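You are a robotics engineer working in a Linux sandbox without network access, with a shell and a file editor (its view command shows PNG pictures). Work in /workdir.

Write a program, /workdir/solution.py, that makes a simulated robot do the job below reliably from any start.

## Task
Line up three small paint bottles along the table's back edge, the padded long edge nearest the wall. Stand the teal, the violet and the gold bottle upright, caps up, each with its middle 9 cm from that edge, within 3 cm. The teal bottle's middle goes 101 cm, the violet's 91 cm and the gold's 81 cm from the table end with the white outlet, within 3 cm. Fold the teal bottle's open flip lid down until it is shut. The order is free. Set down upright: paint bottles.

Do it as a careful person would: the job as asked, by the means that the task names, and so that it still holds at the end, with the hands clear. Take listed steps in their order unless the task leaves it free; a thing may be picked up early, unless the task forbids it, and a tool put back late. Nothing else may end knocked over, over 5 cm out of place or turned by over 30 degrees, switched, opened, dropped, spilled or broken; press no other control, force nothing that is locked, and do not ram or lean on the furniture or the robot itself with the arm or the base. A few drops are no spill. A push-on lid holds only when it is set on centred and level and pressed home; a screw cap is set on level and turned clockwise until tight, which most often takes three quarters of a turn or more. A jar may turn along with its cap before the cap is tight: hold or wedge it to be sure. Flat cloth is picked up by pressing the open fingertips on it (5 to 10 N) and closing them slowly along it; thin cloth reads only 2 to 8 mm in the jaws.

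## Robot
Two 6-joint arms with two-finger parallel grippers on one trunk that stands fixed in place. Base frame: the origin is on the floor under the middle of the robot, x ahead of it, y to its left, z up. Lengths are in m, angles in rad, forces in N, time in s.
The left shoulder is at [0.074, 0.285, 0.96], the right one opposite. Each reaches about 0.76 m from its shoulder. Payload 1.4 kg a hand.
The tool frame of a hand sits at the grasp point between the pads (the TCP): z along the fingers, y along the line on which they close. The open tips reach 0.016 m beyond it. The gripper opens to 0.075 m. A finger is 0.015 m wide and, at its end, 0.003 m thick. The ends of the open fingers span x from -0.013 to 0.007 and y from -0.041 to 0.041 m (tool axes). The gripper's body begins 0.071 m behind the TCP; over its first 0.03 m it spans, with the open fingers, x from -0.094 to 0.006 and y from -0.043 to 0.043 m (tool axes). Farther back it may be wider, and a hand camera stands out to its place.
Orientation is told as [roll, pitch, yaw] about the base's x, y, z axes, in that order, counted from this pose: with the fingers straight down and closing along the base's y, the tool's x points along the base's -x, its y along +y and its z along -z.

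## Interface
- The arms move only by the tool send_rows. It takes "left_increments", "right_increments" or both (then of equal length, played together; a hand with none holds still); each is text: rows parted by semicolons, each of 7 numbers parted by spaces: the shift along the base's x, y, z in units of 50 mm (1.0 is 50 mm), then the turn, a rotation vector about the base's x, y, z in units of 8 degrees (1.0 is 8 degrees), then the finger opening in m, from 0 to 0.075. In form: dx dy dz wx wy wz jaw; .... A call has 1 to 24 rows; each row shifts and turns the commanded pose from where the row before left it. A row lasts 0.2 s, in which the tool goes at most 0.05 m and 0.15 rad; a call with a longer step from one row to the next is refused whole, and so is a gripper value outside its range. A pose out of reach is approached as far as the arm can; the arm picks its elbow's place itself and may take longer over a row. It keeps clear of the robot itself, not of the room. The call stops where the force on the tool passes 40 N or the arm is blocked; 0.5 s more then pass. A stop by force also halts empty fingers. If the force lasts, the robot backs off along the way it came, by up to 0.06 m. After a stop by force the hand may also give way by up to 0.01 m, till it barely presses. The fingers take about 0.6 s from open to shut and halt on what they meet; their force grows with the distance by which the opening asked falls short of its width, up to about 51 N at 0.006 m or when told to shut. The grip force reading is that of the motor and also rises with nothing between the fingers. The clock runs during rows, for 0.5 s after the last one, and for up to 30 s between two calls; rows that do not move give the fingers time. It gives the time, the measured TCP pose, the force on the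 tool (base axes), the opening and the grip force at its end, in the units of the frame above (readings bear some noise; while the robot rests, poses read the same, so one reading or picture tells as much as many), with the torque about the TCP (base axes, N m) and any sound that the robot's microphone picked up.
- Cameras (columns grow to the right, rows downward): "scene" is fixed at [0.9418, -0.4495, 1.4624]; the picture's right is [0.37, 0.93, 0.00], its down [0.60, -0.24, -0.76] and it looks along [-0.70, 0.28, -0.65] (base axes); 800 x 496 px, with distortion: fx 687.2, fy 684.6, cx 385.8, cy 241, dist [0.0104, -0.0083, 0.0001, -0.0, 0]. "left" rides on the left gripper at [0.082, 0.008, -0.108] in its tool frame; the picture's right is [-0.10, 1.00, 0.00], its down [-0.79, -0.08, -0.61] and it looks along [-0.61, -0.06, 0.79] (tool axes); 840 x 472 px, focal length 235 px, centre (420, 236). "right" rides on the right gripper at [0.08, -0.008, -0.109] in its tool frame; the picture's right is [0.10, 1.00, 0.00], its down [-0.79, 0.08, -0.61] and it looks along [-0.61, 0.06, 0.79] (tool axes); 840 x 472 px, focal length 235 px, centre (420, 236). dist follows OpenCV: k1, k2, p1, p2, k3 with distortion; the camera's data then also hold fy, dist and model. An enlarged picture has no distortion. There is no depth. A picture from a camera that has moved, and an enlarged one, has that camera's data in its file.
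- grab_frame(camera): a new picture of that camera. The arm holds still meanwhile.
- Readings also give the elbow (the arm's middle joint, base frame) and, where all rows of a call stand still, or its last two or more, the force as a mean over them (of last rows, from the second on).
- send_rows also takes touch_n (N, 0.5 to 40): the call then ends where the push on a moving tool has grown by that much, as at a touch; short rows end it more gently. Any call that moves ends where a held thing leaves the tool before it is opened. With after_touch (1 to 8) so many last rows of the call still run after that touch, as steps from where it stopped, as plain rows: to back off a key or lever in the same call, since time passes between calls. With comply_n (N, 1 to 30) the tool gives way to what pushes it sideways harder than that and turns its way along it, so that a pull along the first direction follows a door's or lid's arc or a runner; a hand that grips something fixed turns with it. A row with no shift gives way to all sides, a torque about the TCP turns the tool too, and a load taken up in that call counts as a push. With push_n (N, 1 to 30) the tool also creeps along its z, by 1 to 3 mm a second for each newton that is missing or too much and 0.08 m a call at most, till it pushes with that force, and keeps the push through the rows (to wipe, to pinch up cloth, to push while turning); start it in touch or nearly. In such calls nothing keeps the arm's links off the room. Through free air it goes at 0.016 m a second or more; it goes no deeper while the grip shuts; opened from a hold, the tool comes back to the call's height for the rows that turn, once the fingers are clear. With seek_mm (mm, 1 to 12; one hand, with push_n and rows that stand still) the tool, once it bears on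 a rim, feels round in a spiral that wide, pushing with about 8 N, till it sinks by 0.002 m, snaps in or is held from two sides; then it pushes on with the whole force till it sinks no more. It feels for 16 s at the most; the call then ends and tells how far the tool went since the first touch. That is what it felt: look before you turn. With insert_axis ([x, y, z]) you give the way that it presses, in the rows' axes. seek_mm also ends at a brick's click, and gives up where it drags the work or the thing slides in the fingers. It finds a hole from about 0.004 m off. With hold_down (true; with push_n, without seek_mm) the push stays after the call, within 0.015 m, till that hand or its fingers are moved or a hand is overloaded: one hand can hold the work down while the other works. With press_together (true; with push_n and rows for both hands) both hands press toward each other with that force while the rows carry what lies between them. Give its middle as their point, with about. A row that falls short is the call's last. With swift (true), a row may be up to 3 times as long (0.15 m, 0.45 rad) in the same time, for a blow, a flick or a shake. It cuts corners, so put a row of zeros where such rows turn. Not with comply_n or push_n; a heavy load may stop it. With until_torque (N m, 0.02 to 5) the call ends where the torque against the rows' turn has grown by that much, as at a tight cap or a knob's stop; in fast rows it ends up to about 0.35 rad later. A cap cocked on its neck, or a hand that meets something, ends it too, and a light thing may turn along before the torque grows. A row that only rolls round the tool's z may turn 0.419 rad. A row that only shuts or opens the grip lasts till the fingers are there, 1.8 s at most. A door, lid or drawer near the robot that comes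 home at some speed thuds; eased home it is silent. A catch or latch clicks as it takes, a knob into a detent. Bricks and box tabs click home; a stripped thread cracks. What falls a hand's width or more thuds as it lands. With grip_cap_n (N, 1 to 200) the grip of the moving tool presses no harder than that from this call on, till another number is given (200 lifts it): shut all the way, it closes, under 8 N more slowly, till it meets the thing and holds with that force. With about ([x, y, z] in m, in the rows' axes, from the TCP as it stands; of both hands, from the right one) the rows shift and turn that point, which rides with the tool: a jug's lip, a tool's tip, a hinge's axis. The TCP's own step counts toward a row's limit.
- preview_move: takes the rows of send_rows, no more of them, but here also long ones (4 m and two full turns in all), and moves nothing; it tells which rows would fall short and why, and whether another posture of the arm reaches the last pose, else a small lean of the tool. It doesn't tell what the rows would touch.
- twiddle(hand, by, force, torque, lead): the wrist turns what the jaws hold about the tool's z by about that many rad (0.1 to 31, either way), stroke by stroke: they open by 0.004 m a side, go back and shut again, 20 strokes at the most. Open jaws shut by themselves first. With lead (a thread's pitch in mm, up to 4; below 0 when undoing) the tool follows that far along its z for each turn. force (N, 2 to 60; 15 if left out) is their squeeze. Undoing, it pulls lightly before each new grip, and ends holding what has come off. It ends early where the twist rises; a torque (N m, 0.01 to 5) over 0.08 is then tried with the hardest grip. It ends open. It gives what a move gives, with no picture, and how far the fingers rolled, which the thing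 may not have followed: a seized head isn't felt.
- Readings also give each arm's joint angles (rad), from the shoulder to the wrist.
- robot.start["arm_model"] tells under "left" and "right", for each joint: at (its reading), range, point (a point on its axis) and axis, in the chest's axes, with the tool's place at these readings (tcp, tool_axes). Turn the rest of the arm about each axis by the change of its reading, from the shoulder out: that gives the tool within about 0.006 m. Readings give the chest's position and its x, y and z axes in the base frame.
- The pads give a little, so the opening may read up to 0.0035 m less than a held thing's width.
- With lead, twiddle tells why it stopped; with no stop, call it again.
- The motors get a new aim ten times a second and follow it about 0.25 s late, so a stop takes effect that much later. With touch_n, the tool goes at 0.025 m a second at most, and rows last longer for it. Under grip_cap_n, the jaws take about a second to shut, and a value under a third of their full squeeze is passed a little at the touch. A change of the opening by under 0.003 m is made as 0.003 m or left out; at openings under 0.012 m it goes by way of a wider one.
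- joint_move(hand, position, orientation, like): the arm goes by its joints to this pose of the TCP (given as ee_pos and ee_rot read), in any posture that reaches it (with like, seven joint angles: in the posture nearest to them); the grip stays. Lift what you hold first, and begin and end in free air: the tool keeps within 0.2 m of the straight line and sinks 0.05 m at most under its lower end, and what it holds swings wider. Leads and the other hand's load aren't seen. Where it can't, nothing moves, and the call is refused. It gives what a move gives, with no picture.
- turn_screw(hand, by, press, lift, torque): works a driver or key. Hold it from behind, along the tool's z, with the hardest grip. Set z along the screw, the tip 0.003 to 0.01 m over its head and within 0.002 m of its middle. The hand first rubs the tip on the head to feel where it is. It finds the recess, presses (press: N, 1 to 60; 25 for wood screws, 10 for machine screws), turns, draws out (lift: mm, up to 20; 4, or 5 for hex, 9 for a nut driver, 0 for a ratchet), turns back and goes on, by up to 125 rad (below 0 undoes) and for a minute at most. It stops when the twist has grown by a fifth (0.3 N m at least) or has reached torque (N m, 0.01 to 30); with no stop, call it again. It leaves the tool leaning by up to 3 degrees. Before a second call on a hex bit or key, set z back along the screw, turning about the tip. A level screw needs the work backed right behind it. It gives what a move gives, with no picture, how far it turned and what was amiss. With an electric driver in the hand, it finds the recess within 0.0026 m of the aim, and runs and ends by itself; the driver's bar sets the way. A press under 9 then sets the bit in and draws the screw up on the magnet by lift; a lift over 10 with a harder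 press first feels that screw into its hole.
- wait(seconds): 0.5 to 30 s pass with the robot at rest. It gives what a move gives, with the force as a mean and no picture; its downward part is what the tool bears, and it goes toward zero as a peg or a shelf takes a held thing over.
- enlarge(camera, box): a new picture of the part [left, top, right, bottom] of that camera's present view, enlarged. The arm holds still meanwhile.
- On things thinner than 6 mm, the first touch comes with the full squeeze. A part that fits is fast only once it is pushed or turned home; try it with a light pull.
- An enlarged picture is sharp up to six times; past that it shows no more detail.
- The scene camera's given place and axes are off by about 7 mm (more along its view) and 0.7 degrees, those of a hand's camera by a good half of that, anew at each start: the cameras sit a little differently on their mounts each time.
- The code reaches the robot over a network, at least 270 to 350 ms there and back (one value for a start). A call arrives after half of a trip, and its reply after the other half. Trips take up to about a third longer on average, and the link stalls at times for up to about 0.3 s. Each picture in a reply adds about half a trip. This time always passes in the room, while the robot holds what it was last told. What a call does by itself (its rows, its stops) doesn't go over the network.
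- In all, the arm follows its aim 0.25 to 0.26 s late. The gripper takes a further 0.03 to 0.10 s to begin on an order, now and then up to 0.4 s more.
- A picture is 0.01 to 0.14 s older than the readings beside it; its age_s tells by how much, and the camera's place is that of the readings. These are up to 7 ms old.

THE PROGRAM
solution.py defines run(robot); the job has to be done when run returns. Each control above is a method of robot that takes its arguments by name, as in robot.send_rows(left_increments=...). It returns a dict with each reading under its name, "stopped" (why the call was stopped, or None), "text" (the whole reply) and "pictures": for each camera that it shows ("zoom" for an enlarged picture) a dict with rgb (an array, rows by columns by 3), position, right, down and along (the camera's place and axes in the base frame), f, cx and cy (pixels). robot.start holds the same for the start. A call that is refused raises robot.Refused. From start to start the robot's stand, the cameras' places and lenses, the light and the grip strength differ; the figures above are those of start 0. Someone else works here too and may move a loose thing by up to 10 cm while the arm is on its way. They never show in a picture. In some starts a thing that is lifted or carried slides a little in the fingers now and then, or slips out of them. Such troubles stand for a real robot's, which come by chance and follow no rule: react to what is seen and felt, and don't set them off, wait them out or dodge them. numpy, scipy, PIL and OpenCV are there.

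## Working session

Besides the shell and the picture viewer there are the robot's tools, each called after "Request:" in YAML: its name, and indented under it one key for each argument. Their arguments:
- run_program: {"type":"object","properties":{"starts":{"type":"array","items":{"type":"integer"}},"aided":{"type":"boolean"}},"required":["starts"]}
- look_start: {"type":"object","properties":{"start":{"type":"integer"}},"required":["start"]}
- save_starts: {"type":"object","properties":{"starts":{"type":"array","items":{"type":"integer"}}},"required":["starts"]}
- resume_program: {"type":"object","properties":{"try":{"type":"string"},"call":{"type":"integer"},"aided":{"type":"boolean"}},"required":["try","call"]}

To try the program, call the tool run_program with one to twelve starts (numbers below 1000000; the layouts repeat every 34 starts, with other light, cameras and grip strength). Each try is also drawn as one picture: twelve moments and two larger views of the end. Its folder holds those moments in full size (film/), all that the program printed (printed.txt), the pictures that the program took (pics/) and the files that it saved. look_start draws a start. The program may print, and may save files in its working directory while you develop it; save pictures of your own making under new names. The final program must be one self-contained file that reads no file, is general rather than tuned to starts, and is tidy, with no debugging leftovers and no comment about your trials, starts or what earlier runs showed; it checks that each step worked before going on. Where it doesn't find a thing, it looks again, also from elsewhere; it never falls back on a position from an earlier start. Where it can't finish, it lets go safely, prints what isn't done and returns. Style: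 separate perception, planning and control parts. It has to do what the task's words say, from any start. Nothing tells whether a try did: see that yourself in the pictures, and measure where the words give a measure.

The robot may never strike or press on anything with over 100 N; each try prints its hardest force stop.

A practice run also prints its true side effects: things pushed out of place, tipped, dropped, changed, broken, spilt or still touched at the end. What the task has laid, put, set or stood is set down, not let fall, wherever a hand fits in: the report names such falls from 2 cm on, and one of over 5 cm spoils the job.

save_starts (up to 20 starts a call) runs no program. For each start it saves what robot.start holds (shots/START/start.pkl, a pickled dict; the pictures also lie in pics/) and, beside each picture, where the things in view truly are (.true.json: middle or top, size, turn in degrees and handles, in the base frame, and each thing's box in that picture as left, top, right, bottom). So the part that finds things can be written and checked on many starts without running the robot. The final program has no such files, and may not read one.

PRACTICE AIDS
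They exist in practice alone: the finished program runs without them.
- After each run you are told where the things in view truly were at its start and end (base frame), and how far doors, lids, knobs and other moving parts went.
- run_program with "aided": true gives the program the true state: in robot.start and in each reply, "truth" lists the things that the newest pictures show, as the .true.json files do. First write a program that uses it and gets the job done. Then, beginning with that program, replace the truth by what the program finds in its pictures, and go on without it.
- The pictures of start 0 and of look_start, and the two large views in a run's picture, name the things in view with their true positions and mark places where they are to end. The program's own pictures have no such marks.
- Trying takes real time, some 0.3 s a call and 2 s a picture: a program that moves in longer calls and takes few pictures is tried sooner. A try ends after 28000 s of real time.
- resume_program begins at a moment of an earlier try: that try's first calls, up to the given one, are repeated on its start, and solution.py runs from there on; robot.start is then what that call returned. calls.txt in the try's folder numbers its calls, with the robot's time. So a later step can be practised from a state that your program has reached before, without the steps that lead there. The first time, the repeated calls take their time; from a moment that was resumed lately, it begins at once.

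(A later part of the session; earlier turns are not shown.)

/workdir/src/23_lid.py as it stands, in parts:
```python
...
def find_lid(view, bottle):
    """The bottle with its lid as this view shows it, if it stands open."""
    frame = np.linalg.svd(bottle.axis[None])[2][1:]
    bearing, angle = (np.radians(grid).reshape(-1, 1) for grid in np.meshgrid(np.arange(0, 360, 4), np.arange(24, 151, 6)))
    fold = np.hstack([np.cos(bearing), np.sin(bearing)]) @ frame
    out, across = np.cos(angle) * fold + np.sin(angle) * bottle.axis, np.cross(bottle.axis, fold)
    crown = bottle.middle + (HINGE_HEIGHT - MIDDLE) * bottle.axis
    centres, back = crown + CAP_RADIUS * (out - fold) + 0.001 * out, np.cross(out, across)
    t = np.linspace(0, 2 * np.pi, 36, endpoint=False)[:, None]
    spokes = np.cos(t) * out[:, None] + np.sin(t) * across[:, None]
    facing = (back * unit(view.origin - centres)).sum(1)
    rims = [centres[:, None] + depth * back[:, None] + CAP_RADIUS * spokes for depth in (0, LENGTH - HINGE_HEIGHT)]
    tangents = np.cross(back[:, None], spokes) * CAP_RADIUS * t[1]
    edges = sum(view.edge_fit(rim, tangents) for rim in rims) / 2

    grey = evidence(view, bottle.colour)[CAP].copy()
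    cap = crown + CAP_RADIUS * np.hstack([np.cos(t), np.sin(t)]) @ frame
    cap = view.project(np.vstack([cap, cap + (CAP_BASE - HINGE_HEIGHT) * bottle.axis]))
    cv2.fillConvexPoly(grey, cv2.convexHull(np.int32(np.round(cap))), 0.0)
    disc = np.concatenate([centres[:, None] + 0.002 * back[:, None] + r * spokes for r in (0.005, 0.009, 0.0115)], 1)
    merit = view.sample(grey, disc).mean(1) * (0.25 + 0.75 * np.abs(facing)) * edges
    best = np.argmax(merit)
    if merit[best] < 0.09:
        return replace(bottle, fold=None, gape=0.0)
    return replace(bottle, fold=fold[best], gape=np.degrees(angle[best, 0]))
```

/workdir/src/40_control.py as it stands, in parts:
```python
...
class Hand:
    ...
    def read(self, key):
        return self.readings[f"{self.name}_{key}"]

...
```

```bash
cd /workdir && cat src/30_plan.py
```

```text
# =====================================================================================
# Planning
# =====================================================================================
# A pose of a hand is x, y, z, then heading and pitch in degrees; a path is a row of poses.

GRIP_OFFSET = 0.008     # the grasp point lies this far from the bottle's middle toward its cap
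OPEN_JAW, PRESSING_JAW = 0.06, 0.008
HOVER, LIFT = 0.11, 0.022
LYING_PITCH, STANDING_PITCH = -40.0, 50.0   # a quarter turn apart, both with the hand clear of the table
HEADINGS = np.arange(-175.0, 180.0, 10.0)
UNFIT = 100.0           # the cost of a path that collides or is out of reach
EASY = 7.0              # the cost up to which a plan is taken without looking for another
DETOUR = 4.0            # the cost of laying a bottle down on its way


def shifted(pose, shift):
    return pose + np.concatenate([shift, np.zeros_like(shift[..., :2])], -1)


def backed_off(pose, distance):
    """The pose moved up and back along the fingers."""
    return shifted(pose, distance * unit(UP - posture(pose[..., 3], pose[..., 4])[..., 2]))


def grip_pose(bottle, heading, pitch):
    over_table = 0.0 if bottle.standing else 0.0025
    return np.r_[bottle.middle + GRIP_OFFSET * bottle.axis + over_table * UP, heading, pitch]


def carried(bottle, start, end):
    """The held bottle once the hand has gone from one pose to the other."""
    rotation = posture(*end[3:]) @ posture(*start[3:]).T
    return replace(bottle, middle=end[:3] + rotation @ (bottle.middle - start[:3]), axis=rotation @ bottle.axis,
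                   fold=None if bottle.fold is None else rotation @ bottle.fold)


def release_pose(bottle, grasp, spot, heading, pitch):
    """The pose in which the bottle, held in the grasp, rests on this spot of the table."""
    turned = carried(bottle, grasp, np.array([0, 0, 0, heading, pitch]))
    return np.r_[spot + rest_height(turned.axis) * UP - turned.middle, heading, pitch]


def folding_path(bottle, fold, heading, pitch):
    """Poses in which the shut fingers' end comes down behind the lid, folds it over and rests on its tab."""
    hinge, ahead = bottle.crown - CAP_RADIUS * fold, level(heading)
    tab = hinge + 0.031 * fold
    tips = [hinge - 0.06 * ahead + 0.09 * UP, hinge - 0.04 * ahead + 0.006 * UP, hinge - 0.012 * ahead + 0.015 * UP,
            tab + 0.015 * UP, tab + 0.003 * UP]
    return np.array([np.r_[tip - posture(heading, pitch) @ FINGERTIP, heading, pitch] for tip in tips])


def placed(balls, poses):
    """Balls given in the tool's frame, with the tool at these poses."""
    axes = posture(poses[..., 3], poses[..., 4])
    centres = poses[..., None, :3] + balls[:, :3] @ np.swapaxes(axes, -1, -2)
    return np.concatenate([centres, np.broadcast_to(balls[:, 3:], centres.shape[:-1] + (1,))], -1)


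def gaps_between(balls, others):
    """For each of the balls, the gap to the nearest of the others."""
    squares = (balls[..., :3] ** 2).sum(-1)[..., None] + (others[:, :3] ** 2).sum(1) - 2 * balls[..., :3] @ others[:, :3].T
    return (np.sqrt(np.maximum(squares, 0)) - others[:, 3]).min(-1) - balls[..., 3]


def tightness(gaps):
    """The cost of a path from the gaps at its poses."""
    squeeze = ramp(gaps, 0.04, 0.0) ** 2
    return 3 * squeeze.max(-1) + 3 * squeeze.mean(-1) + UNFIT * (1 - gaps.min(-1) / 0.02) * (gaps.min(-1) < 0.003)


@dataclass(frozen=True)
class Transfer:
    """One hand takes a bottle up and sets it down."""
    cost: float
    hand: str
    bottle: Bottle
    grasp: np.ndarray
    release: np.ndarray
    later: float = 0.0      # the cost of shutting the lid where this leaves it

    @property
    def outcome(self):
        return carried(self.bottle, self.grasp, self.release)


@dataclass(frozen=True)
class Folding:
    """One hand holds the standing bottle, and the other comes at its lid in this posture."""
    cost: float
    bottle: Bottle
    holder: str
    hold: np.ndarray
    presser: str
    heading: float
    pitch: float

    def cost_for(self, fold):
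        askew = 0 if fold is None else abs(wrap(heading_of(fold) - self.heading))
        return self.cost + askew / 10 + UNFIT * (askew > 40)


def cheapest(plans):
    return min(plans, key=lambda plan: plan.cost, default=None)


class Planner:
    """Chooses hands, grasps and paths for the table as last seen."""

    def __init__(self, survey, hands, clutter, bottles):
        self.survey, self.hands, self.clutter, self.bottles = survey, hands, clutter, bottles

    def obstacles(self, hand, without=None):
        """Balls for the other hand and the bottles; a lying one may be brushed."""
        other = self.hands[other_than(hand)]
        bottles = [bottle.balls - [0, 0, 0, 0 if bottle.standing else 0.008]
                   for colour, bottle in self.bottles.items() if colour != without]
        return np.vstack([placed(hand_balls(other.jaw), other.pose), *bottles])

    def judge(self, hand, paths, jaw, obstacles, load=np.zeros((0, 4))):
        """A cost for each path, from how near it comes to things and to the joints' limits."""
        arm, axes = self.survey.true_arm(hand), posture(paths[..., 3], paths[..., 4])
        angles, room = np.tile(self.hands[hand].true_angles, (len(paths), 1)), np.inf
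        for k in range(paths.shape[1]):
            angles, free = arm.inverse(paths[:, k, :3], axes[:, k], angles, rounds=10 if k else 40)
            room = np.minimum(room, free)
        balls = placed(np.vstack([hand_balls(jaw), load]), paths)
        gaps = np.minimum(self.clutter.distance(balls[..., :3]) - balls[..., 3], gaps_between(balls, obstacles))
        loaded = slice(len(hand_balls(jaw)), None)
        gaps[..., loaded] += np.maximum(0.008 - gaps[:, :1, loaded], 0)     # a load may start out close to things
        over_table = np.maximum(balls[..., 2] - self.survey["table"], self.survey["edge"] - balls[..., 0]) - balls[..., 3]
        body = slice(4, loaded.start)       # the fingers' ends and the load are meant to reach the table
        gaps = np.minimum(gaps.min(-1), over_table[..., body].min(-1) + 0.005)
        return tightness(gaps) + 2 * ramp(room, 0.35, 0.0) ** 2 + UNFIT * (room < 0.04)

    def route(self, hand, start, end, jaw, held=None):
        """The best path and its cost. held is the bottle in the hand, as it is at the start."""
        t = np.linspace(0, 1, 15)
        paces = [t, ramp(t, 0, 0.6), ramp(t, 0.4, 1)]
        arch = np.minimum(1, 4 * np.minimum(t, 1 - t))
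        shapes = list(itertools.product(paces, paces, paces, (0.0, 0.04, 0.11)))
        paths = np.array([start + np.c_[way, way, t, heading, pitch] * (end - start) + np.outer(rise * arch, [0, 0, 1, 0, 0])
                          for way, heading, pitch, rise in shapes])
        load = np.zeros((0, 4))
        if held:
            load = np.c_[(held.balls[:, :3] - start[:3]) @ posture(*start[3:]), held.balls[:, 3]]
            lowest = placed(load, paths)[..., 2].min(-1) - RADIUS - self.survey["table"]
            paths[..., 2] += np.maximum(LIFT - lowest, 0) * arch
        cost = self.judge(hand, paths, 2 * RADIUS if held else jaw, self.obstacles(hand, held and held.colour), load)
        cost += [rise * (12 if held else 4) + 0.05 * sum(pace is not t for pace in paces) for *paces, rise in shapes]
        return paths[np.argmin(cost)], cost.min()

    def approach_costs(self, hand, poses, colour):
        """For each pose at that bottle, the cost for the open hand to come to it or to leave it."""
        paths = np.stack([backed_off(np.array(poses), distance) for distance in np.linspace(0, HOVER, 6)], 1)
        return self.judge(hand, paths, OPEN_JAW, self.obstacles(hand, colour))

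    def open_ways(self, hand, poses, colour, most):
        """The best few of the poses for the open hand, with their costs."""
        cost = self.approach_costs(hand, poses, colour)
        return [(cost[k], poses[k]) for k in np.argsort(cost)[:most] if cost[k] < UNFIT]

    def link(self, drafts, tries=4):
        """The most promising of these transfers, with the cost of the way between grasp and release."""
        for plan in sorted(drafts, key=lambda plan: plan.cost + plan.later)[:tries]:
            start, end = shifted(plan.grasp, LIFT * UP), shifted(plan.release, LIFT * UP)
            _, carrying = self.route(plan.hand, start, end, 0.0, carried(plan.bottle, plan.grasp, start))
            if carrying < UNFIT:
                yield replace(plan, cost=plan.cost + carrying)

    def has_room(self, bottle):
        """Whether the bottle would be clear of everything else."""
        others = [other.balls for colour, other in self.bottles.items() if colour != bottle.colour]
        clear = self.clutter.distance(bottle.balls[:, :3]).min() > RADIUS
        return clear and all(gaps_between(bottle.balls, balls).min() > 0.006 for balls in others)

    def stand(self, bottle, spot):
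        """The best transfer that stands the bottle on the spot, with an open lid turned to where it can be shut."""
        stood = replace(bottle, middle=spot + MIDDLE * UP, axis=UP)
        if not self.has_room(stood):
            return None
        foldings = self.foldings(stood) if bottle.fold is not None else []

        def lid_cost(grasp, release):
            fold = carried(bottle, grasp, release).fold
            return min([3 * DETOUR] + [folding.cost_for(fold) for folding in foldings]) if foldings else 0.0

        plans = []
        if bottle.standing:
            grips = [(itertools.product(HEADINGS, [pitch]), pitch) for pitch in (STANDING_PITCH, -STANDING_PITCH)]
        else:
            grips = [([(heading_of(-bottle.axis), LYING_PITCH)], STANDING_PITCH)]
        for postures, pitch in grips:
            poses = [grip_pose(bottle, *way) for way in postures]
            for hand in HANDS:
                drafts = []
                for taking, grasp in self.open_ways(hand, poses, bottle.colour, 5):
                    releases = [release_pose(bottle, grasp, spot, heading, pitch) for heading in HEADINGS]
                    drafts += [Transfer(taking + leaving + abs(release[3] - grasp[3]) / 200, hand, bottle, grasp, release,
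                                        lid_cost(grasp, release))
                               for leaving, release in self.open_ways(hand, releases, bottle.colour, 12)]
                plans += self.link(drafts)
        return min(plans, key=lambda plan: plan.cost + plan.later, default=None)

    def fetch(self, bottle, spot):
        """A transfer that lays a lying bottle where it can well be taken to be stood on the spot; its cost covers both."""
        along = heading_of(-bottle.axis)
        poses = [grip_pose(bottle, wrap(along + flip), pitch) for flip in (0, 180) for pitch in (10, -10, -25, -40)]
        layings = [replace(bottle, middle=np.array([self.survey["edge"] + x, spot[1] + y, spot[2] + RADIUS]),
                           axis=-level(heading), fold=None)
                   for x in (0.15, 0.21) for y in np.arange(-0.12, 0.13, 0.04) for heading in range(-105, 106, 35)]
        layings = [laid for laid in layings if self.has_room(laid)]
        next_grasps = np.array([grip_pose(laid, heading_of(-laid.axis), LYING_PITCH) for laid in layings])
        ease = np.min([self.approach_costs(hand, next_grasps, bottle.colour) for hand in HANDS], axis=0)
        drafts = {hand: [] for hand in HANDS}
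        for hand in HANDS:
            for taking, grasp in self.open_ways(hand, poses, bottle.colour, 3):
                releases = [release_pose(bottle, grasp, laid.middle - RADIUS * UP,
                                         wrap(grasp[3] + heading_of(-laid.axis) - along), grasp[4]) for laid in layings]
                costs = taking + self.approach_costs(hand, releases, bottle.colour)
                drafts[hand] += [Transfer(cost, hand, bottle, grasp, release, later)
                                 for cost, release, later in zip(costs, releases, ease) if cost + later < UNFIT]
        plans = [plan for hand in HANDS for plan in self.link(drafts[hand], 6)]
        sequels = [(plan, self.stand(replace(plan.outcome, fold=None), spot))
                   for plan in sorted(plans, key=lambda plan: plan.cost + plan.later)[:5]]
        return cheapest(replace(plan, cost=plan.cost + sequel.cost + DETOUR) for plan, sequel in sequels if sequel)

    def next_transfer(self, spots, fetched):
        """The transfer to do next, given the spots of the bottles that are yet to be stood, in order; or None."""
        plans = []
        for colour, spot in spots.items():
            bottle = self.bottles[colour]
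            plan = self.stand(bottle, spot)
            if not bottle.standing and not (plan and (plan.cost < EASY or colour in fetched)):
                plan = cheapest(filter(None, [plan, self.fetch(bottle, spot)]))
            if plan and plan.cost < 2 * EASY:
                return plan
            plans.append(plan)
        return cheapest(filter(None, plans))

    def next_for_lid(self, bottle, spot):
        """How to shut the standing bottle's lid; or the transfer that first turns it to where that goes better; or None."""
        folding = min(self.foldings(bottle), key=lambda way: way.cost_for(bottle.fold), default=None)
        cost = folding.cost_for(bottle.fold) if folding else np.inf
        turning = self.stand(bottle, spot) if cost > EASY and bottle.fold is not None else None
        if turning and turning.cost + turning.later + 2 < cost:
            return turning
        return folding if cost < UNFIT else None

    def foldings(self, bottle):
        """The ways in which both hands can get at the standing bottle's lid."""
        found = []
        postures = list(itertools.product(HEADINGS, (-62.0, -70.0)))
        paths = np.array([folding_path(bottle, level(heading), heading, pitch) for heading, pitch in postures])
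        for holder in HANDS:
            presser = other_than(holder)
            arm, ends = self.survey.true_arm(presser), paths[:, -1]
            angles, _ = arm.inverse(ends[:, :3], posture(ends[:, 3], ends[:, 4]), np.tile(arm.home, (len(ends), 1)), 40)
            softness = 8 * ramp(arm.bend(angles)[1], 0.005, 0.011) ** 2     # a stiff posture can press harder
            pressing = softness + self.judge(presser, paths, PRESSING_JAW, self.obstacles(presser, bottle.colour))
            holds = [grip_pose(bottle, heading, STANDING_PITCH) for heading in HEADINGS]
            for holding, hold in self.open_ways(holder, holds, bottle.colour, 5):
                gaps = gaps_between(placed(hand_balls(PRESSING_JAW), paths), placed(hand_balls(2 * RADIUS), hold))
                costs = holding + pressing + tightness(gaps.min(-1))
                found += [Folding(cost, bottle, holder, hold, presser, *way) for cost, way in zip(costs, postures) if cost < UNFIT]
        return found
```

```bash
cd /workdir && cat src/40_control.py src/50_job.py
```

```text
# =====================================================================================
# Control
# =====================================================================================

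ROW_SHIFT, ROW_TURN, MOST_ROWS = 0.05, np.radians(8), 24
BRISK, STEADY, GENTLE = 0.03, 0.016, 0.008      # m a row
LONGEST_LEAD = 0.125    # of the aim over the tool; beyond it the robot counts as blocked


class Trouble(Exception):
    """A step didn't work as meant."""


class Hand:
    """Moves one hand through true poses: x, y, z, then heading and pitch in degrees."""

    def __init__(self, name, robot, survey, readings):
        self.name, self.robot, self.survey = name, robot, survey
        self.readings = readings        # shared by both hands
        self.jaw = min(self.read("grip_width"), WIDEST)
        self.clicked = False

    def read(self, key):
        return self.readings[f"{self.name}_{key}"]

    @property
    def angles(self):
        return np.array(self.read("joint angles"))[JOINTS]

    @property
    def read_tool(self):
        axes = Rotation.from_euler("xyz", self.read("ee_rot")).as_matrix() @ FINGERS_DOWN
        return np.array(self.read("ee_pos")), axes

    @property
    def true_angles(self):
        return self.angles + self.survey[self.name + " joints"]

    @property
    def pose(self):
        place, axes = self.read_tool
        error = self.survey.tool_error(self.name, self.angles)
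        axes = turn(error[3:]) @ axes
        heading = wrap(heading_of(axes[:, 1]) - 90)
        pitch = np.degrees(np.arctan2(-axes[:, 2] @ level(heading), -axes[2, 2]))
        return np.r_[place + error[:3], heading, pitch]

    def send(self, shifts, turns):
        """Plays the steps as rows; says whether they all ran."""
        rows = np.hstack([shifts / ROW_SHIFT, turns / ROW_TURN, np.full((len(shifts), 1), self.jaw)])
        for part in np.array_split(rows, -(-len(rows) // MOST_ROWS)):
            text = ";".join(" ".join(f"{number:.5f}" for number in row) for row in part)
            try:
                reply = self.robot.send_rows(**{self.name + "_increments": text})
            except self.robot.Refused:
                return False
            self.readings.update(reply)
            self.clicked |= "click" in str(reply.get("heard"))
            if reply["stopped"]:
                return False
        return True

    def steps_through(self, poses, speed):
        """Steps that take the read pose from where it is through the readings that go with the poses."""
        path = [self.pose]
        path[0][3] = poses[0, 3] + wrap(path[0][3] - poses[0, 3])
        for pose in poses:
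            change = pose - path[-1]
            count = max(np.linalg.norm(change[:3]) / speed, np.hypot(*change[3:]) / min(6.5, 400 * speed), 1)
            path.extend(np.linspace(path[-1], pose, int(np.ceil(count)) + 1)[1:])
        arm, angles, places, orientations = self.survey.true_arm(self.name), self.true_angles[None], [], []
        for pose in path:
            axes = posture(*pose[3:])
            angles, _ = arm.inverse(pose[None, :3], axes[None], angles)
            error = self.survey.tool_error(self.name, angles[0] - self.survey[self.name + " joints"])
            places.append(pose[:3] - error[:3])
            orientations.append(turn(-error[3:]) @ axes)
        place, axes = self.read_tool
        fade = np.clip(1 - np.arange(len(path)) / min(4, len(path) - 1), 0, 1)[:, None]
        places = places + fade * (place - places[0])
        orientations = turn(fade * turn_vector(axes @ orientations[0].T)) @ np.array(orientations)
        turns = turn_vector(orientations[1:] @ orientations[:-1].transpose(0, 2, 1))
        parts = np.int32(np.linalg.norm(turns, axis=1) / 0.14) + 1
        return (np.repeat(steps / parts[:, None], parts, axis=0) for steps in (np.diff(places, axis=0), turns))

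    def move(self, poses, speed=BRISK, jaw=None):
        """Goes through the poses; says whether it got to the last one unhindered."""
        poses = np.atleast_2d(poses)
        self.jaw = self.jaw if jaw is None else jaw
        return self.send(*self.steps_through(poses, speed)) and np.linalg.norm(self.pose[:3] - poses[-1, :3]) < 0.025

    def reach(self, poses, speed=BRISK, jaw=None, within=0.025):
        """Goes through the poses, and makes up for what the soft joints leave of the way to the last."""
        poses = np.atleast_2d(poses)
        done = self.move(poses, speed, jaw)
        for _ in range(2):
            if done and np.linalg.norm(self.pose[:3] - poses[-1, :3]) > within:
                done = self.move(poses[-1], GENTLE)
        if not done:
            raise Trouble(f"the {self.name} hand was stopped on its way")

    def set_jaw(self, jaw):
        self.jaw = jaw
        self.send(np.zeros((3, 3)), np.zeros((3, 3)))

    @property
    def holds_bottle(self):
        return self.jaw == 0 and abs(self.read("grip_width") - (2 * RADIUS - 0.0005)) < 0.0035

    def lower(self, deepest):
        """Lowers the held bottle until the table takes it over: the hand no longer follows. Says whether it did."""
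        step, lag = 0.006, 0.0
        for _ in range(int(deepest / step) + 3):
            height = self.read_tool[0][2]
            if not self.send(np.outer([0.5, 0.5, 0], -step * UP), np.zeros((3, 3))):
                return False
            sunk = height - self.read_tool[0][2]
            lag += step - sunk
            if sunk < 0.4 * step and lag > 0.008:
                return self.send(np.outer([1, 0], (lag - 0.004) * UP), np.zeros((2, 3)))
        return False

    def press(self, hardest):
        """Presses the fingers' end straight down, harder by small steps, until something clicks; then eases off.

        The joints are springs: the aim that gives a force lies where the arm would be bent to by it.
        """
        arm, angles = self.survey.arms[self.name], self.angles[None]
        (place,), (axes,), _, _ = arm.forward(angles)
        (lead,), (give,) = arm.bend(angles)
        start, aim, trim = self.read_tool[0], (place, axes), np.zeros(3)

        def bear(force, rows):
            nonlocal aim
            (to_place,), (to_axes,), _, _ = arm.forward(angles + force * lead)
            shift, twist = to_place + trim - aim[0], turn_vector(to_axes @ aim[1].T)
            aim = to_place + trim, to_axes
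            return self.send(np.tile(shift / rows, (rows, 1)), np.tile(twist / rows, (rows, 1)))

        step = 0.009 / give
        for force in np.arange(step, min(hardest, LONGEST_LEAD / give), step):
            if not bear(force, 1):
                return
            drift = self.read_tool[0] - start
            trim[:2] -= 0.6 * drift[:2]
            if self.clicked or drift[2] < -0.016 or np.linalg.norm(drift[:2]) > 0.012:
                break
        for share in (0.65, 0.3, 0.0):
            trim *= share
            if not bear(share * force, 2):
                return


# =====================================================================================
# The job
# =====================================================================================

ORDER = ("violet", "gold", "teal")      # the middle one while there is room beside it, the open one last
NEAR_ENOUGH = 0.017
MOST_ROUNDS, MOST_LID_TRIES = 22, 4
HARDEST_PRESS = 30.0

# Poses of the left hand from which its camera sees the table, with z from its top; the right's mirror them.
LOOKOUTS = np.array([[0.25, 0.25, 0.28, 0, -24], [0.27, 0.12, 0.25, 0, -14], [0.24, 0.38, 0.30, -15, -32]])
# The same for the way to the table's end, with x from its back edge.
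TO_THE_END = np.array([[-0.11, 0.45, 0.29, 15, -34], [-0.11, 0.57, 0.28, 15, -31], [-0.11, 0.66, 0.26, 20, -28],
                       [-0.11, 0.73, 0.24, 28, -27]])


class Job:
    """Looks, plans one step, does it and looks again, until nothing is left to do."""

    def __init__(self, robot):
        start = robot.start
        self.survey = Survey({hand: Arm(start["arm_model"][hand], np.array(start["chest position"])) for hand in HANDS})
        readings = dict(start)
        self.hands = {hand: Hand(hand, robot, self.survey, readings) for hand in HANDS}
        self.eyes = Eyes(robot, self.survey, self.hands)
        self.start_pictures = start["pictures"]
        self.planner = None
        self.side = 0           # +1 where the outlet is at the left end, -1 at the right
        self.lid_open, self.lid_tries = True, 0
        self.fetched = set()    # the bottles that were laid down on their way
        self.fold = None        # of the open lid, when last seen from near by

    def do(self):
        """Does the job, and gives back what is left undone."""
        self.measure_table()
        for _ in range(MOST_ROUNDS):
            self.look_round()
            if not self.undone():
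                return []
            try:
                if not self.next_step():
                    break
            except Trouble as trouble:
                print(f"Trying again: {trouble}.")
            self.withdraw()
        else:
            self.look_round()
        return self.undone()

    # ---- Finding out how things stand ----

    def for_side(self, hand, poses, x=0.0):
        side = 1 if hand == "left" else -1
        return shifted(poses * [1, side, 1, side, 1], np.array([x, 0, self.survey["table"]]))

    def goal(self, colour):
        return np.array([self.survey["edge"] + FROM_EDGE, self.survey["end"] - self.side * FROM_END[colour], self.survey["table"]])

    def measure_table(self):
        """Finds the table's height, its back edge and the end with the outlet."""
        views = [self.eyes.look(camera, picture=self.start_pictures[camera]) for camera in (*HANDS, "scene")]
        for lookout in (None, *LOOKOUTS[1::-1]):
            if lookout is not None:
                for name, hand in self.hands.items():
                    hand.reach(self.for_side(name, lookout), jaw=WIDEST)
                views = [self.eyes.look(hand) for hand in HANDS]
            if sum(self.eyes.note_edge(view) for view in views[:2]) or self.survey.spread("edge") < 0.1:
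                self.eyes.find_all(views, self.lid_open)
        if self.survey.spread("edge") > 0.1:
            raise Trouble("the table's back edge wasn't found")
        for view in views:
            self.eyes.note_fingertips(view)
        if not any(self.find_outlet(hand) for hand in HANDS):
            raise Trouble("the table's end with the outlet wasn't found")

    def find_outlet(self, name):
        """Takes the hand along the table to its end and back, and measures that end if it has the outlet."""
        hand, side = self.hands[name], 1 if name == "left" else -1
        way = self.for_side(name, TO_THE_END, self.survey["edge"])
        hand.reach(way[0])
        finds = []
        for pose in way[1:]:
            hand.reach(pose)
            view = self.eyes.look(name)
            self.eyes.note_edge(view)
            finds.append((view, self.eyes.find_end(view, side)))
        hand.reach(np.vstack([way[-2::-1], self.for_side(name, LOOKOUTS[0])]))
        finds = [(view, *find) for view, find in finds if find]
        outermost = min((offset for _, offset, has_outlet in finds if has_outlet), default=np.inf)
        for view, offset, _ in finds[::-1]:
            if abs(offset - outermost) < 0.025:
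                self.side = side
                self.survey.see_border(view, "end", -side * Y, offset)
        return self.side != 0

    def look_round(self):
        """Finds the bottles and the clutter, from further lookouts too if a bottle doesn't show."""
        views, bottles = [], {}
        for k, lookout in enumerate(LOOKOUTS):
            for name, hand in self.hands.items() if k else ():
                hand.move(self.for_side(name, lookout))
            views += [self.eyes.look(camera) for camera in (*HANDS, "scene")]
            bottles.update(self.eyes.find_all(views[-3:], self.lid_open))
            if len(bottles) == len(ORDER):
                break
        for name, hand in self.hands.items() if k else ():
            hand.move(self.for_side(name, LOOKOUTS[0]))
        if self.lid_open and OPEN_LID in bottles:
            bottles[OPEN_LID] = self.with_lid(bottles[OPEN_LID])
        views = [self.survey.locate(view) for view in views]
        clutter = Clutter(views, self.survey["table"], self.survey["edge"], bottles.values())
        self.planner = Planner(self.survey, self.hands, clutter, bottles)

    def with_lid(self, bottle):
        """The open bottle with the way its lid folds: as last seen, or else, lying, with the heavy lid beneath."""
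        if not bottle.standing:
            return replace(bottle, fold=UP)
        return replace(bottle, fold=self.fold)

    def in_place(self, colour):
        bottle = self.planner.bottles.get(colour)
        return bool(bottle) and bottle.standing and np.linalg.norm((bottle.middle - self.goal(colour))[:2]) < NEAR_ENOUGH

    def undone(self):
        things = [f"the {colour} bottle " + ("doesn't stand in its place" if colour in self.planner.bottles else "wasn't found")
                  for colour in ORDER if not self.in_place(colour)]
        return things + [f"the {OPEN_LID} lid isn't shut"] * self.lid_open

    # ---- Choosing the next step ----

    def next_step(self):
        """Does the next thing that can be done; says whether there was one."""
        planner = self.planner
        plan = planner.next_transfer({c: self.goal(c) for c in ORDER if c in planner.bottles and not self.in_place(c)}, self.fetched)
        if not plan and self.lid_open and self.lid_tries < MOST_LID_TRIES and self.in_place(OPEN_LID):
            plan = planner.next_for_lid(planner.bottles[OPEN_LID], self.goal(OPEN_LID))
        if isinstance(plan, Folding):
            self.shut_lid(plan)
        elif plan:
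            self.transfer(plan)
        return bool(plan)

    # ---- Steps ----

    def travel(self, hand, pose, jaw, held=None):
        path, cost = self.planner.route(hand.name, hand.pose, pose, jaw, held)
        if cost >= UNFIT:
            raise Trouble(f"the {hand.name} hand has no clear way")
        hand.reach(path[1:], STEADY if held else BRISK, jaw)

    def grasp(self, hand, bottle, pose):
        """Takes hold of the bottle, aiming anew on the way; gives it back as it lies in the hand."""
        self.travel(hand, backed_off(pose, HOVER), OPEN_JAW)
        try:
            for distance, within in ((HOVER / 2, 0.006), (0.0, 0.002)):
                seen = self.eyes.sight(hand.name, bottle, by_lines=distance > 0)
                if seen is None:
                    raise Trouble(f"the {bottle.colour} bottle is no longer where it was")
                swing = 0.0 if bottle.standing else wrap(heading_of(seen.axis) - heading_of(bottle.axis))
                bottle, pose = seen, grip_pose(seen, pose[3] + swing, pose[4])
                hand.reach(backed_off(pose, distance), STEADY if distance else GENTLE, within=within)
            self.survey.forget(bottle.colour)
            hand.set_jaw(0.0)
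            held = hand.holds_bottle and self.eyes.sight_held(hand.name, bottle, upright=False)
            if not held or not is_like(held, bottle, 0.015, 15):
                raise Trouble(f"the {bottle.colour} bottle wasn't gripped well")
        except Trouble:
            self.let_go(hand)
            raise
        return held

    def let_go(self, hand):
        hand.set_jaw(OPEN_JAW)
        pose = hand.pose
        distance = np.clip(self.survey["table"] + 0.16 - pose[2], 0.02, HOVER)
        hand.move(backed_off(pose, distance), STEADY)

    def transfer(self, plan):
        hand, outcome = self.hands[plan.hand], plan.outcome
        bottle = self.grasp(hand, plan.bottle, plan.grasp)
        taken = hand.pose
        try:
            hand.reach(shifted(taken, LIFT * UP), GENTLE)
            self.travel(hand, shifted(plan.release, LIFT * UP), 0.0, carried(bottle, taken, hand.pose))
            held = self.poise(hand, carried(bottle, taken, hand.pose), outcome)
            if not hand.lower(LIFT + 0.025):
                raise Trouble(f"the {bottle.colour} bottle didn't come to rest on the table")
            self.planner.bottles[bottle.colour] = outcome
            if not outcome.standing:
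                self.fetched.add(bottle.colour)
            if bottle.lid_open:
                self.fold = held.fold
        except Trouble:
            self.put_back(hand, bottle, taken)
            raise
        finally:
            self.let_go(hand)

    def poise(self, hand, bottle, outcome):
        """Brings the held bottle over its place, upright if it is to stand, however it has slid in the fingers."""
        spot = np.r_[outcome.middle[:2], self.survey["table"]]
        for _ in range(4):
            colour, bottle = bottle.colour, hand.holds_bottle and self.eyes.sight_held(hand.name, bottle, outcome.standing)
            if not bottle:
                raise Trouble(f"the {colour} bottle has slipped")
            pose = hand.pose
            lean = np.degrees(np.arcsin(bottle.axis @ level(pose[3]))) if outcome.standing else 0.0
            release = release_pose(bottle, pose, spot, pose[3], pose[4] - lean)
            if self.planner.judge(hand.name, release[None, None], OPEN_JAW, self.planner.obstacles(hand.name, colour))[0] >= UNFIT:
                raise Trouble(f"the {colour} bottle has slid too far in the fingers")
            hand.reach(shifted(release, LIFT * UP), GENTLE)
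            bottle = carried(bottle, pose, hand.pose)
            if abs(lean) < 4:
                break
        return bottle

    def put_back(self, hand, bottle, taken):
        """Sets a bottle that is still held back down where it was taken."""
        if hand.holds_bottle:
            pose = hand.pose
            hand.move(self.planner.route(hand.name, pose, shifted(taken, LIFT * UP), 0.0, carried(bottle, taken, pose))[0], STEADY)
            hand.lower(LIFT + 0.025)

    def shut_lid(self, folding):
        """One hand holds the bottle where it stands; the other folds the lid down and presses it home."""
        holder, presser = self.hands[folding.holder], self.hands[folding.presser]
        bottle = self.grasp(holder, folding.bottle, folding.hold)
        try:
            self.fold = next(fold for fold in (bottle.fold, self.fold, level(folding.heading)) if fold is not None)
            if folding.cost_for(self.fold) >= UNFIT:
                raise Trouble("the lid's hinge faces another way")
            self.lid_tries += 1
            presser.clicked = False
            self.fold_and_press(presser, replace(bottle, fold=self.fold), folding)
            seen = self.eyes.sight_held(holder.name, bottle, upright=False)
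            if not presser.clicked or (seen and seen.gape > 45):
                raise Trouble("the lid didn't snap shut")
            self.lid_open = False
        finally:
            self.withdraw([presser.name])
            self.let_go(holder)

    def fold_and_press(self, hand, bottle, folding):
        def path():
            return folding_path(bottle, bottle.fold, folding.heading, folding.pitch)

        self.travel(hand, path()[0], PRESSING_JAW)
        try:
            hand.reach(path()[1] + [0, 0, 0.012, 0, 0], STEADY)
            for legs in (slice(1, 4), slice(3, 5)):
                bottle = self.eyes.sight_from_side(hand.name, bottle)
                if bottle is None:
                    raise Trouble("the held bottle doesn't show from the side")
                hand.reach(path()[legs], GENTLE / 2)
            hand.press(HARDEST_PRESS)
        finally:
            pose = hand.pose
            back = -level(pose[3])
            hand.move([shifted(pose, 0.012 * UP), shifted(pose, 0.07 * back + 0.02 * UP), shifted(pose, 0.09 * back + 0.09 * UP)], STEADY)

    def withdraw(self, names=HANDS):
        """Takes the hands back to their lookouts by the clearest way."""
        for name in names:
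            hand, lookout = self.hands[name], self.for_side(name, LOOKOUTS[0])
            for _ in range(2):
                if np.linalg.norm(hand.pose[:3] - lookout[:3]) > 0.03:
                    hand.move(self.planner.route(name, hand.pose, lookout, hand.jaw)[0][1:])


def run(robot):
    try:
        undone = Job(robot).do()
    except Trouble as trouble:
        undone = [f"all of it, since {trouble}"]
    print("Not done: " + "; ".join(undone) + "." if undone else "Done: the three bottles stand in line, and the lid is shut.")
```

```bash
cd /workdir && cat /tmp/l1.py; cat dev/build.sh dev/hook.py dev/trace.py dev/sum.py
```

```text
from heldtest import *
import inspect
code=open('/workdir/src/23_lid.py').read().replace("    if merit[best] < 0.09:","    return fold[best],np.degrees(angle[best,0]),merit[best]\n    if 0:").replace('def find_lid','def find_lid2'); exec(code,S.__dict__)
def test2(c):
    d,i,h,col,pic,p,A,pitch,lid,tilt=c
    v=S.View(pic,h); v.tool_axes=A
    b=S.Bottle(col,np.zeros(3),S.UP if pitch>20 else -S.X,True)
    b=S.replace(b,middle=b.middle-S.grip_pose(b,0,pitch)[:3]); Q=A@S.posture(0.,pitch).T
    b=S.fit_held(v,S.replace(b,middle=p+Q@b.middle,axis=Q@b.axis),A[:,1],False)
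    f,a,m=S.find_lid2(v,b)
    return '%s %d p%d lid %s tilt %s: off %4.0f angle %3.0f merit %.2f'%(d[4:],i,pitch,lid,tilt,np.degrees(np.arctan2(f@A[:,1],f@np.cross(A[:,1],b.axis))),a,m)
from multiprocessing import Pool
K=[c for d in ('019_start8','019_start1','019_start9','019_start3') for c in cases(d) if c[3]=='teal']; K=K[:3]+K[10:]+[c for d in ('019_start10','019_start11') for c in cases(d) if c[3]=='teal'][::9]
with Pool(2) as P: print('\n'.join(P.map(test2,K)))
cd /workdir; cat src/*.py dev/hook.py dev/trace.py > solution.py; python -m pyflakes solution.py 2>/dev/null; python -c "import ast;ast.parse(open('solution.py').read())"


# ---- dev only ----
import pickle as _pk, sys as _sys, traceback as _tb
class _Rec:
    def __init__(s, robot):
        s.r = robot; s.start = robot.start; s.Refused = robot.Refused; s.f = open('calls.pkl', 'wb'); s.n = 0; s.truth = {}
        s.save('start', {}, robot.start)
    def save(s, name, kw, r):
        r = dict(r); P = {}
        for c, p in (r.get('pictures') or {}).items():
            p = dict(p); p['png'] = cv2.imencode('.png', p.pop('rgb')[:, :, ::-1])[1]; P[c] = p
        r['pictures'] = P; _pk.dump((name, kw, r), s.f); s.f.flush()
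        s.truth.update({t['name']: t for t in r.get('truth') or []})
    def __getattr__(s, name):
        def call(**kw):
            s.n += 1
            try: r = getattr(s.r, name)(**kw)
            except s.Refused as e:
                print('#%d REFUSED' % s.n, name, e); _pk.dump((name, kw, str(e)), s.f); raise
            s.save(name, kw, r)
            if r.get('stopped') or r.get('heard'): print('#%d' % s.n, name, 'stopped:', r.get('stopped'), 'heard:', r.get('heard'))
            return r
        return call
_run = run
def run(robot):
    global REC
    so = _sys.stdout; _sys.stdout = open('log.txt', 'w', buffering=1)
    np.set_printoptions(precision=3, suppress=True, linewidth=200)
    try:
        REC = _Rec(robot); _run(REC)
    except Exception:
        print(_tb.format_exc()); so.write('EXC ' + _tb.format_exc()[-300:])
    finally: _sys.stdout = so


# ---- dev only: tracing ----
import time as _time
def _fmt(x):
    if isinstance(x, Bottle):
        t = REC.truth.get(x.colour + ' paint bottle')
        return '<%s m%s a%s L%.2f%s%s>' % (x.colour, x.middle, x.axis.round(2), x.likeness, '' if x.fold is None else ' fold%s gape%d' % (x.fold.round(2), x.gape),
                                         ' err%s tilt%s' % (((x.middle - t['centre']) * 1e3).round(0), t['tilt']) if t else '')
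    if isinstance(x, Transfer): return '<T %.1f+%.1f %s %s %s -> %s>' % (x.cost, x.later, x.hand, x.bottle.colour, x.grasp, x.release)
    if isinstance(x, Hand): return x.name
    if isinstance(x, View): return 'view:%s' % x.hand
    if isinstance(x, dict): return ' '.join(_fmt(v) for v in x.values())
    if isinstance(x, (list, tuple)): return '[' + ' '.join(_fmt(v) for v in x[:4]) + ']'
    if isinstance(x, np.ndarray) and x.ndim > 1: return '..%s' % x[-1]
    if isinstance(x, float): return '%.4f' % x
    return str(x)
def _trace(cls, name, args=True, more=None):
    f = getattr(cls, name)
    def g(self, *a, **k):
        n, t = REC.n, _time.process_time()
        try: r = f(self, *a, **k)
        except Trouble as e: print('#%d-%d %s TROUBLE %s' % (n, REC.n, name, e)); raise
        print('#%d-%d %s(%s) -> %s %s [%.1fs]' % (n, REC.n, name, ' '.join(_fmt(x) for x in a) if args is True else args(a) if args else '', _fmt(r), more(self) if more else '', _time.process_time() - t))
        return r
    setattr(cls, name, g)
_hand = lambda h: '%s at %s w%.4f' % (h.name, h.pose, h.read('grip_width'))
for _n in ('sight', 'sight_held', 'sight_from_side'): _trace(Eyes, _n, lambda a: a[0])
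_trace(Eyes, 'find_all', False); _trace(Eyes, 'find_end')
_trace(Planner, 'stand', lambda a: a[0].colour); _trace(Planner, 'fetch', lambda a: a[0].colour)
for _n in ('move', 'set_jaw', 'lower', 'press'): _trace(Hand, _n, lambda a: _fmt(a[0]), _hand)
_trace(Job, 'measure_table', False, lambda j: 'table %.4f edge %.4f end %.4f' % tuple(j.survey[k] for k in ('table', 'edge', 'end')))
_trace(Job, 'shut_lid', lambda a: '%.1f hold %s press %s %d %d' % (a[0].cost, a[0].hold, a[0].presser, a[0].heading, a[0].pitch)); _trace(Job, 'do', False, lambda j: 'table %.4f edge %.4f end %.4f clock %.0f' % (*(j.survey[k] for k in ('table', 'edge', 'end')), j.hands['left'].readings['clock']))
"""python dev/sum.py RUNPREFIX : short summary of logs"""
import sys,glob,re; sys.path.insert(0,'/workdir/dev')
from data import *
for d in sorted(glob.glob('/workdir/runs/%s_*'%sys.argv[1])):
    L=open(d+'/log.txt').read().split('\n'); C=calls(d)
    F=[(max(C[j][2]['left_force'][2] for j in range(i-2,i+1) if 'left_force' in C[j][2]),i) for i,(n,k,r) in enumerate(C) if isinstance(r,dict) and r.get('heard')]
    print(os.path.basename(d),len(C),'calls; heard',[(C[i][2]['heard'],i,f) for f,i in F],'|',[l for l in L if l][-1][:70])
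    for l in L:
        if re.search('TROUBLE|stopped: s|REFUSED|Error|fetch',l): print('    ',l[:170])
```

```bash
cd /workdir && sed -i '1i import sys; sys.path.insert(0,"/workdir/dev")' /tmp/l1.py && time python /tmp/l1.py
```

```text
start8 82 p-25 lid 87.5 tilt 89: off   -2 angle 138 merit 0.54
start8 85 p-25 lid 87.5 tilt 90: off   -1 angle 126 merit 0.53
start8 107 p-39 lid 35.5 tilt 90: off  -37 angle 150 merit 0.12
start8 224 p-39 lid 35.5 tilt 90: off  -37 angle 144 merit 0.14
start8 238 p-39 lid 35.5 tilt 90: off  -37 angle 150 merit 0.14
start8 242 p-39 lid 35.5 tilt 2: off  138 angle  24 merit 0.09
start8 263 p50 lid 35.5 tilt 1: off   -6 angle  36 merit 0.07
start8 282 p50 lid -0.0 tilt 1: off  -50 angle  24 merit -0.02
start1 76 p-40 lid 87.5 tilt 89: off   -6 angle 150 merit 0.34
start1 79 p-40 lid 87.5 tilt 90: off    1 angle 102 merit 0.28
start1 101 p-40 lid 27.7 tilt 90: off   66 angle  24 merit 0.06
start1 105 p-40 lid 27.7 tilt 2: off  164 angle  24 merit 0.09
start1 126 p50 lid 27.7 tilt 0: off  163 angle  72 merit -0.02
start1 147 p50 lid -0.0 tilt 1: off   27 angle  24 merit -0.02
start9 72 p-40 lid 87.5 tilt 89: off    1 angle 108 merit 0.35
start9 75 p-40 lid 87.5 tilt 89: off    4 angle 102 merit 0.29
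start9 97 p-40 lid 39.3 tilt 90: off  -36 angle  96 merit 0.13
start9 101 p-40 lid 39.3 tilt 2: off   -8 angle  54 merit 0.08
start9 125 p50 lid 39.3 tilt 0: off    2 angle  42 merit 0.08
start9 145 p50 lid -0.0 tilt 0: off   14 angle  24 merit -0.02
start3 82 p-40 lid 87.5 tilt 89: off   -1 angle 102 merit 0.33
start3 86 p-40 lid 87.5 tilt 1: off   -1 angle 102 merit 0.26
start3 110 p50 lid 87.5 tilt 0: off   -2 angle  90 merit 0.22
start3 125 p50 lid -0.0 tilt 0: off  -66 angle  24 merit -0.02
start10 76 p-40 lid 87.5 tilt 89: off   -1 angle 108 merit 0.34
start10 176 p-25 lid 40.2 tilt 90: off    3 angle  42 merit 0.16
start10 292 p-25 lid 40.2 tilt 90: off  -17 angle 150 merit 0.24
start10 392 p-24 lid 40.0 tilt 90: off   23 angle  42 merit 0.15
start10 518 p-24 lid 40.0 tilt 90: off  -13 angle 150 merit 0.23
start11 140 p-26 lid 44.2 tilt 87: off  -16 angle  48 merit 0.11
start11 270 p-26 lid 44.0 tilt 90: off  -43 angle  48 merit 0.14
start11 378 p-25 lid 44.1 tilt 89: off  -49 angle  48 merit 0.10
start11 521 p-25 lid 44.1 tilt 90: off  -87 angle  48 merit 0.14
real	0m27.601s
user	0m42.152s
sys	0m0.981s
```

```bash
cd /workdir && python - <<'E'
import re
def sub(f,a,b,n=1):
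    s=open(f).read(); assert s.count(a)>=1,(f,a); open(f,'w').write(s.replace(a,b) if n==0 else s.replace(a,b,n))
L='src/23_lid.py'
sub(L,'np.arange(24, 151, 6)','np.arange(24, 109, 6)')
E
sed -i 's/if merit\[best\] < 0.09:","/if merit[best] < 0.09:","/' /tmp/l1.py; python /tmp/l1.py; python dev/plansim.py none 'range(3)' 2>&1 | tail -30; cat dev/plansim.py
```

```text
start8 82 p-25 lid 87.5 tilt 89: off   -2 angle 108 merit 0.44
start8 85 p-25 lid 87.5 tilt 90: off   -1 angle 108 merit 0.47
start8 107 p-39 lid 35.5 tilt 90: off  -57 angle 102 merit 0.11
start8 224 p-39 lid 35.5 tilt 90: off  -45 angle 108 merit 0.11
start8 238 p-39 lid 35.5 tilt 90: off  -37 angle 108 merit 0.11
start8 242 p-39 lid 35.5 tilt 2: off  138 angle  24 merit 0.09
start8 263 p50 lid 35.5 tilt 1: off   -6 angle  36 merit 0.07
start8 282 p50 lid -0.0 tilt 1: off  -50 angle  24 merit -0.02
start1 76 p-40 lid 87.5 tilt 89: off    2 angle 102 merit 0.33
start1 79 p-40 lid 87.5 tilt 90: off    1 angle 102 merit 0.28
start1 101 p-40 lid 27.7 tilt 90: off   66 angle  24 merit 0.06
start1 105 p-40 lid 27.7 tilt 2: off  164 angle  24 merit 0.09
start1 126 p50 lid 27.7 tilt 0: off  163 angle  72 merit -0.02
start1 147 p50 lid -0.0 tilt 1: off   27 angle  24 merit -0.02
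start9 72 p-40 lid 87.5 tilt 89: off    1 angle 108 merit 0.35
start9 75 p-40 lid 87.5 tilt 89: off    4 angle 102 merit 0.29
start9 97 p-40 lid 39.3 tilt 90: off  -36 angle  96 merit 0.13
start9 101 p-40 lid 39.3 tilt 2: off   -8 angle  54 merit 0.08
start9 125 p50 lid 39.3 tilt 0: off    2 angle  42 merit 0.08
start9 145 p50 lid -0.0 tilt 0: off   14 angle  24 merit -0.02
start3 82 p-40 lid 87.5 tilt 89: off   -1 angle 102 merit 0.33
start3 86 p-40 lid 87.5 tilt 1: off   -1 angle 102 merit 0.26
start3 110 p50 lid 87.5 tilt 0: off   -2 angle  90 merit 0.22
start3 125 p50 lid -0.0 tilt 0: off  -66 angle  24 merit -0.02
start10 76 p-40 lid 87.5 tilt 89: off   -1 angle 108 merit 0.34
start10 176 p-25 lid 40.2 tilt 90: off    3 angle  42 merit 0.16
start10 292 p-25 lid 40.2 tilt 90: off   -5 angle  90 merit 0.17
start10 392 p-24 lid 40.0 tilt 90: off   23 angle  42 merit 0.15
start10 518 p-24 lid 40.0 tilt 90: off  -13 angle 108 merit 0.17
start11 140 p-26 lid 44.2 tilt 87: off  -16 angle  48 merit 0.11
start11 270 p-26 lid 44.0 tilt 90: off  -43 angle  48 merit 0.14
start11 378 p-25 lid 44.1 tilt 89: off  -49 angle  48 merit 0.10
start11 521 p-25 lid 44.1 tilt 90: off  -87 angle  48 merit 0.14
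0 teal at 0.16 -0.22 hd   15: tR 1 | lid 5@-115 [1s]
1 gold at 0.27 0.08 hd   -2: vL 1 | gL 4 | tR 1 | lid 5@-115 [4s]
2 teal at 0.27 -0.09 hd  -25: F-tR 100 | tR 1 | lid 5@-115 [7s]
import sys; sys.path.insert(0,'/tmp')
from p1 import *
mode=sys.argv[1]
def trial(seed):
    rg=np.random.default_rng(seed); d=('012_start0','012_start5','012_start1')[seed%3]
    J=world(d); P=J.planner; c=S.ORDER[rg.integers(3)]; e=J.survey['edge']; t0=time.time()
    if mode=='slip' or rg.random()<.5:
        for k in S.ORDER[:S.ORDER.index(c)]: P.bottles[k]=S.replace(P.bottles[k],middle=J.goal(k)+S.MIDDLE*S.UP,axis=S.UP)
    b=P.bottles[c]
    for _ in range(200):
        if mode=='slip':
            t=rg.random(); m=b.middle*t+(1-t)*J.goal(c); m[2]=b.middle[2]; m=m+rg.uniform(0,.07)*S.level(rg.uniform(0,360)); ax=S.level(rg.uniform(0,360))
        else: m=b.middle+rg.uniform(.04,.1)*S.level(rg.uniform(0,360)); ax=S.turn(np.radians(rg.uniform(-30,30))*S.UP)@b.axis
        n=S.replace(b,middle=m,axis=ax)
        if P.has_room(n) and n.balls[:,0].min()>e+.01: break
    P.bottles[c]=n; out=[]
    if c=='teal' and mode=='slip':
        P.bottles[c]=S.replace(n,fold=S.turn(rg.uniform(0,6.28)*n.axis)@S.UP)
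    true_fold=P.bottles['teal'].fold; P.bottles['teal']=S.replace(P.bottles['teal'],fold=S.UP)
    def transfer(p):
        nonlocal true_fold
        rc=P.route(p.hand,J.hands[p.hand].pose,S.backed_off(p.grasp,S.HOVER),S.OPEN_JAW)[1]
        o=p.outcome
        if o.colour=='teal':
            true_fold=S.carried(S.replace(p.bottle,fold=true_fold),p.grasp,p.release).fold; o=S.replace(o,fold=true_fold if o.standing else S.UP)
        P.bottles[o.colour]=o
        if not o.standing: J.fetched.add(o.colour)
        out.append('%s%s%s %.0f%s'%('R-' if p.bottle.standing else '' if o.standing else 'F-',o.colour[0],p.hand[0].upper(),p.cost,'' if rc<5 else ' WAY%.0f'%rc))
    def shut(f): J.lid_open=False; out.append('lid %.0f@%d'%(f.cost_for(f.bottle.fold),f.heading))
    J.transfer,J.shut_lid=transfer,shut
    for _ in range(9):
        if not J.undone(): break
        if not J.next_step(): out.append('STUCK'); break
    return '%d %s at %.2f %.2f hd %4.0f: %s [%.0fs]'%(seed,c,n.middle[0]-e,n.middle[1]-J.goal('violet')[1],S.heading_of(-n.axis),' | '.join(out),time.time()-t0)
from multiprocessing import Pool
with Pool(2) as Q:
    for l in Q.imap(trial,eval(sys.argv[2])): print(l,flush=True)
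```

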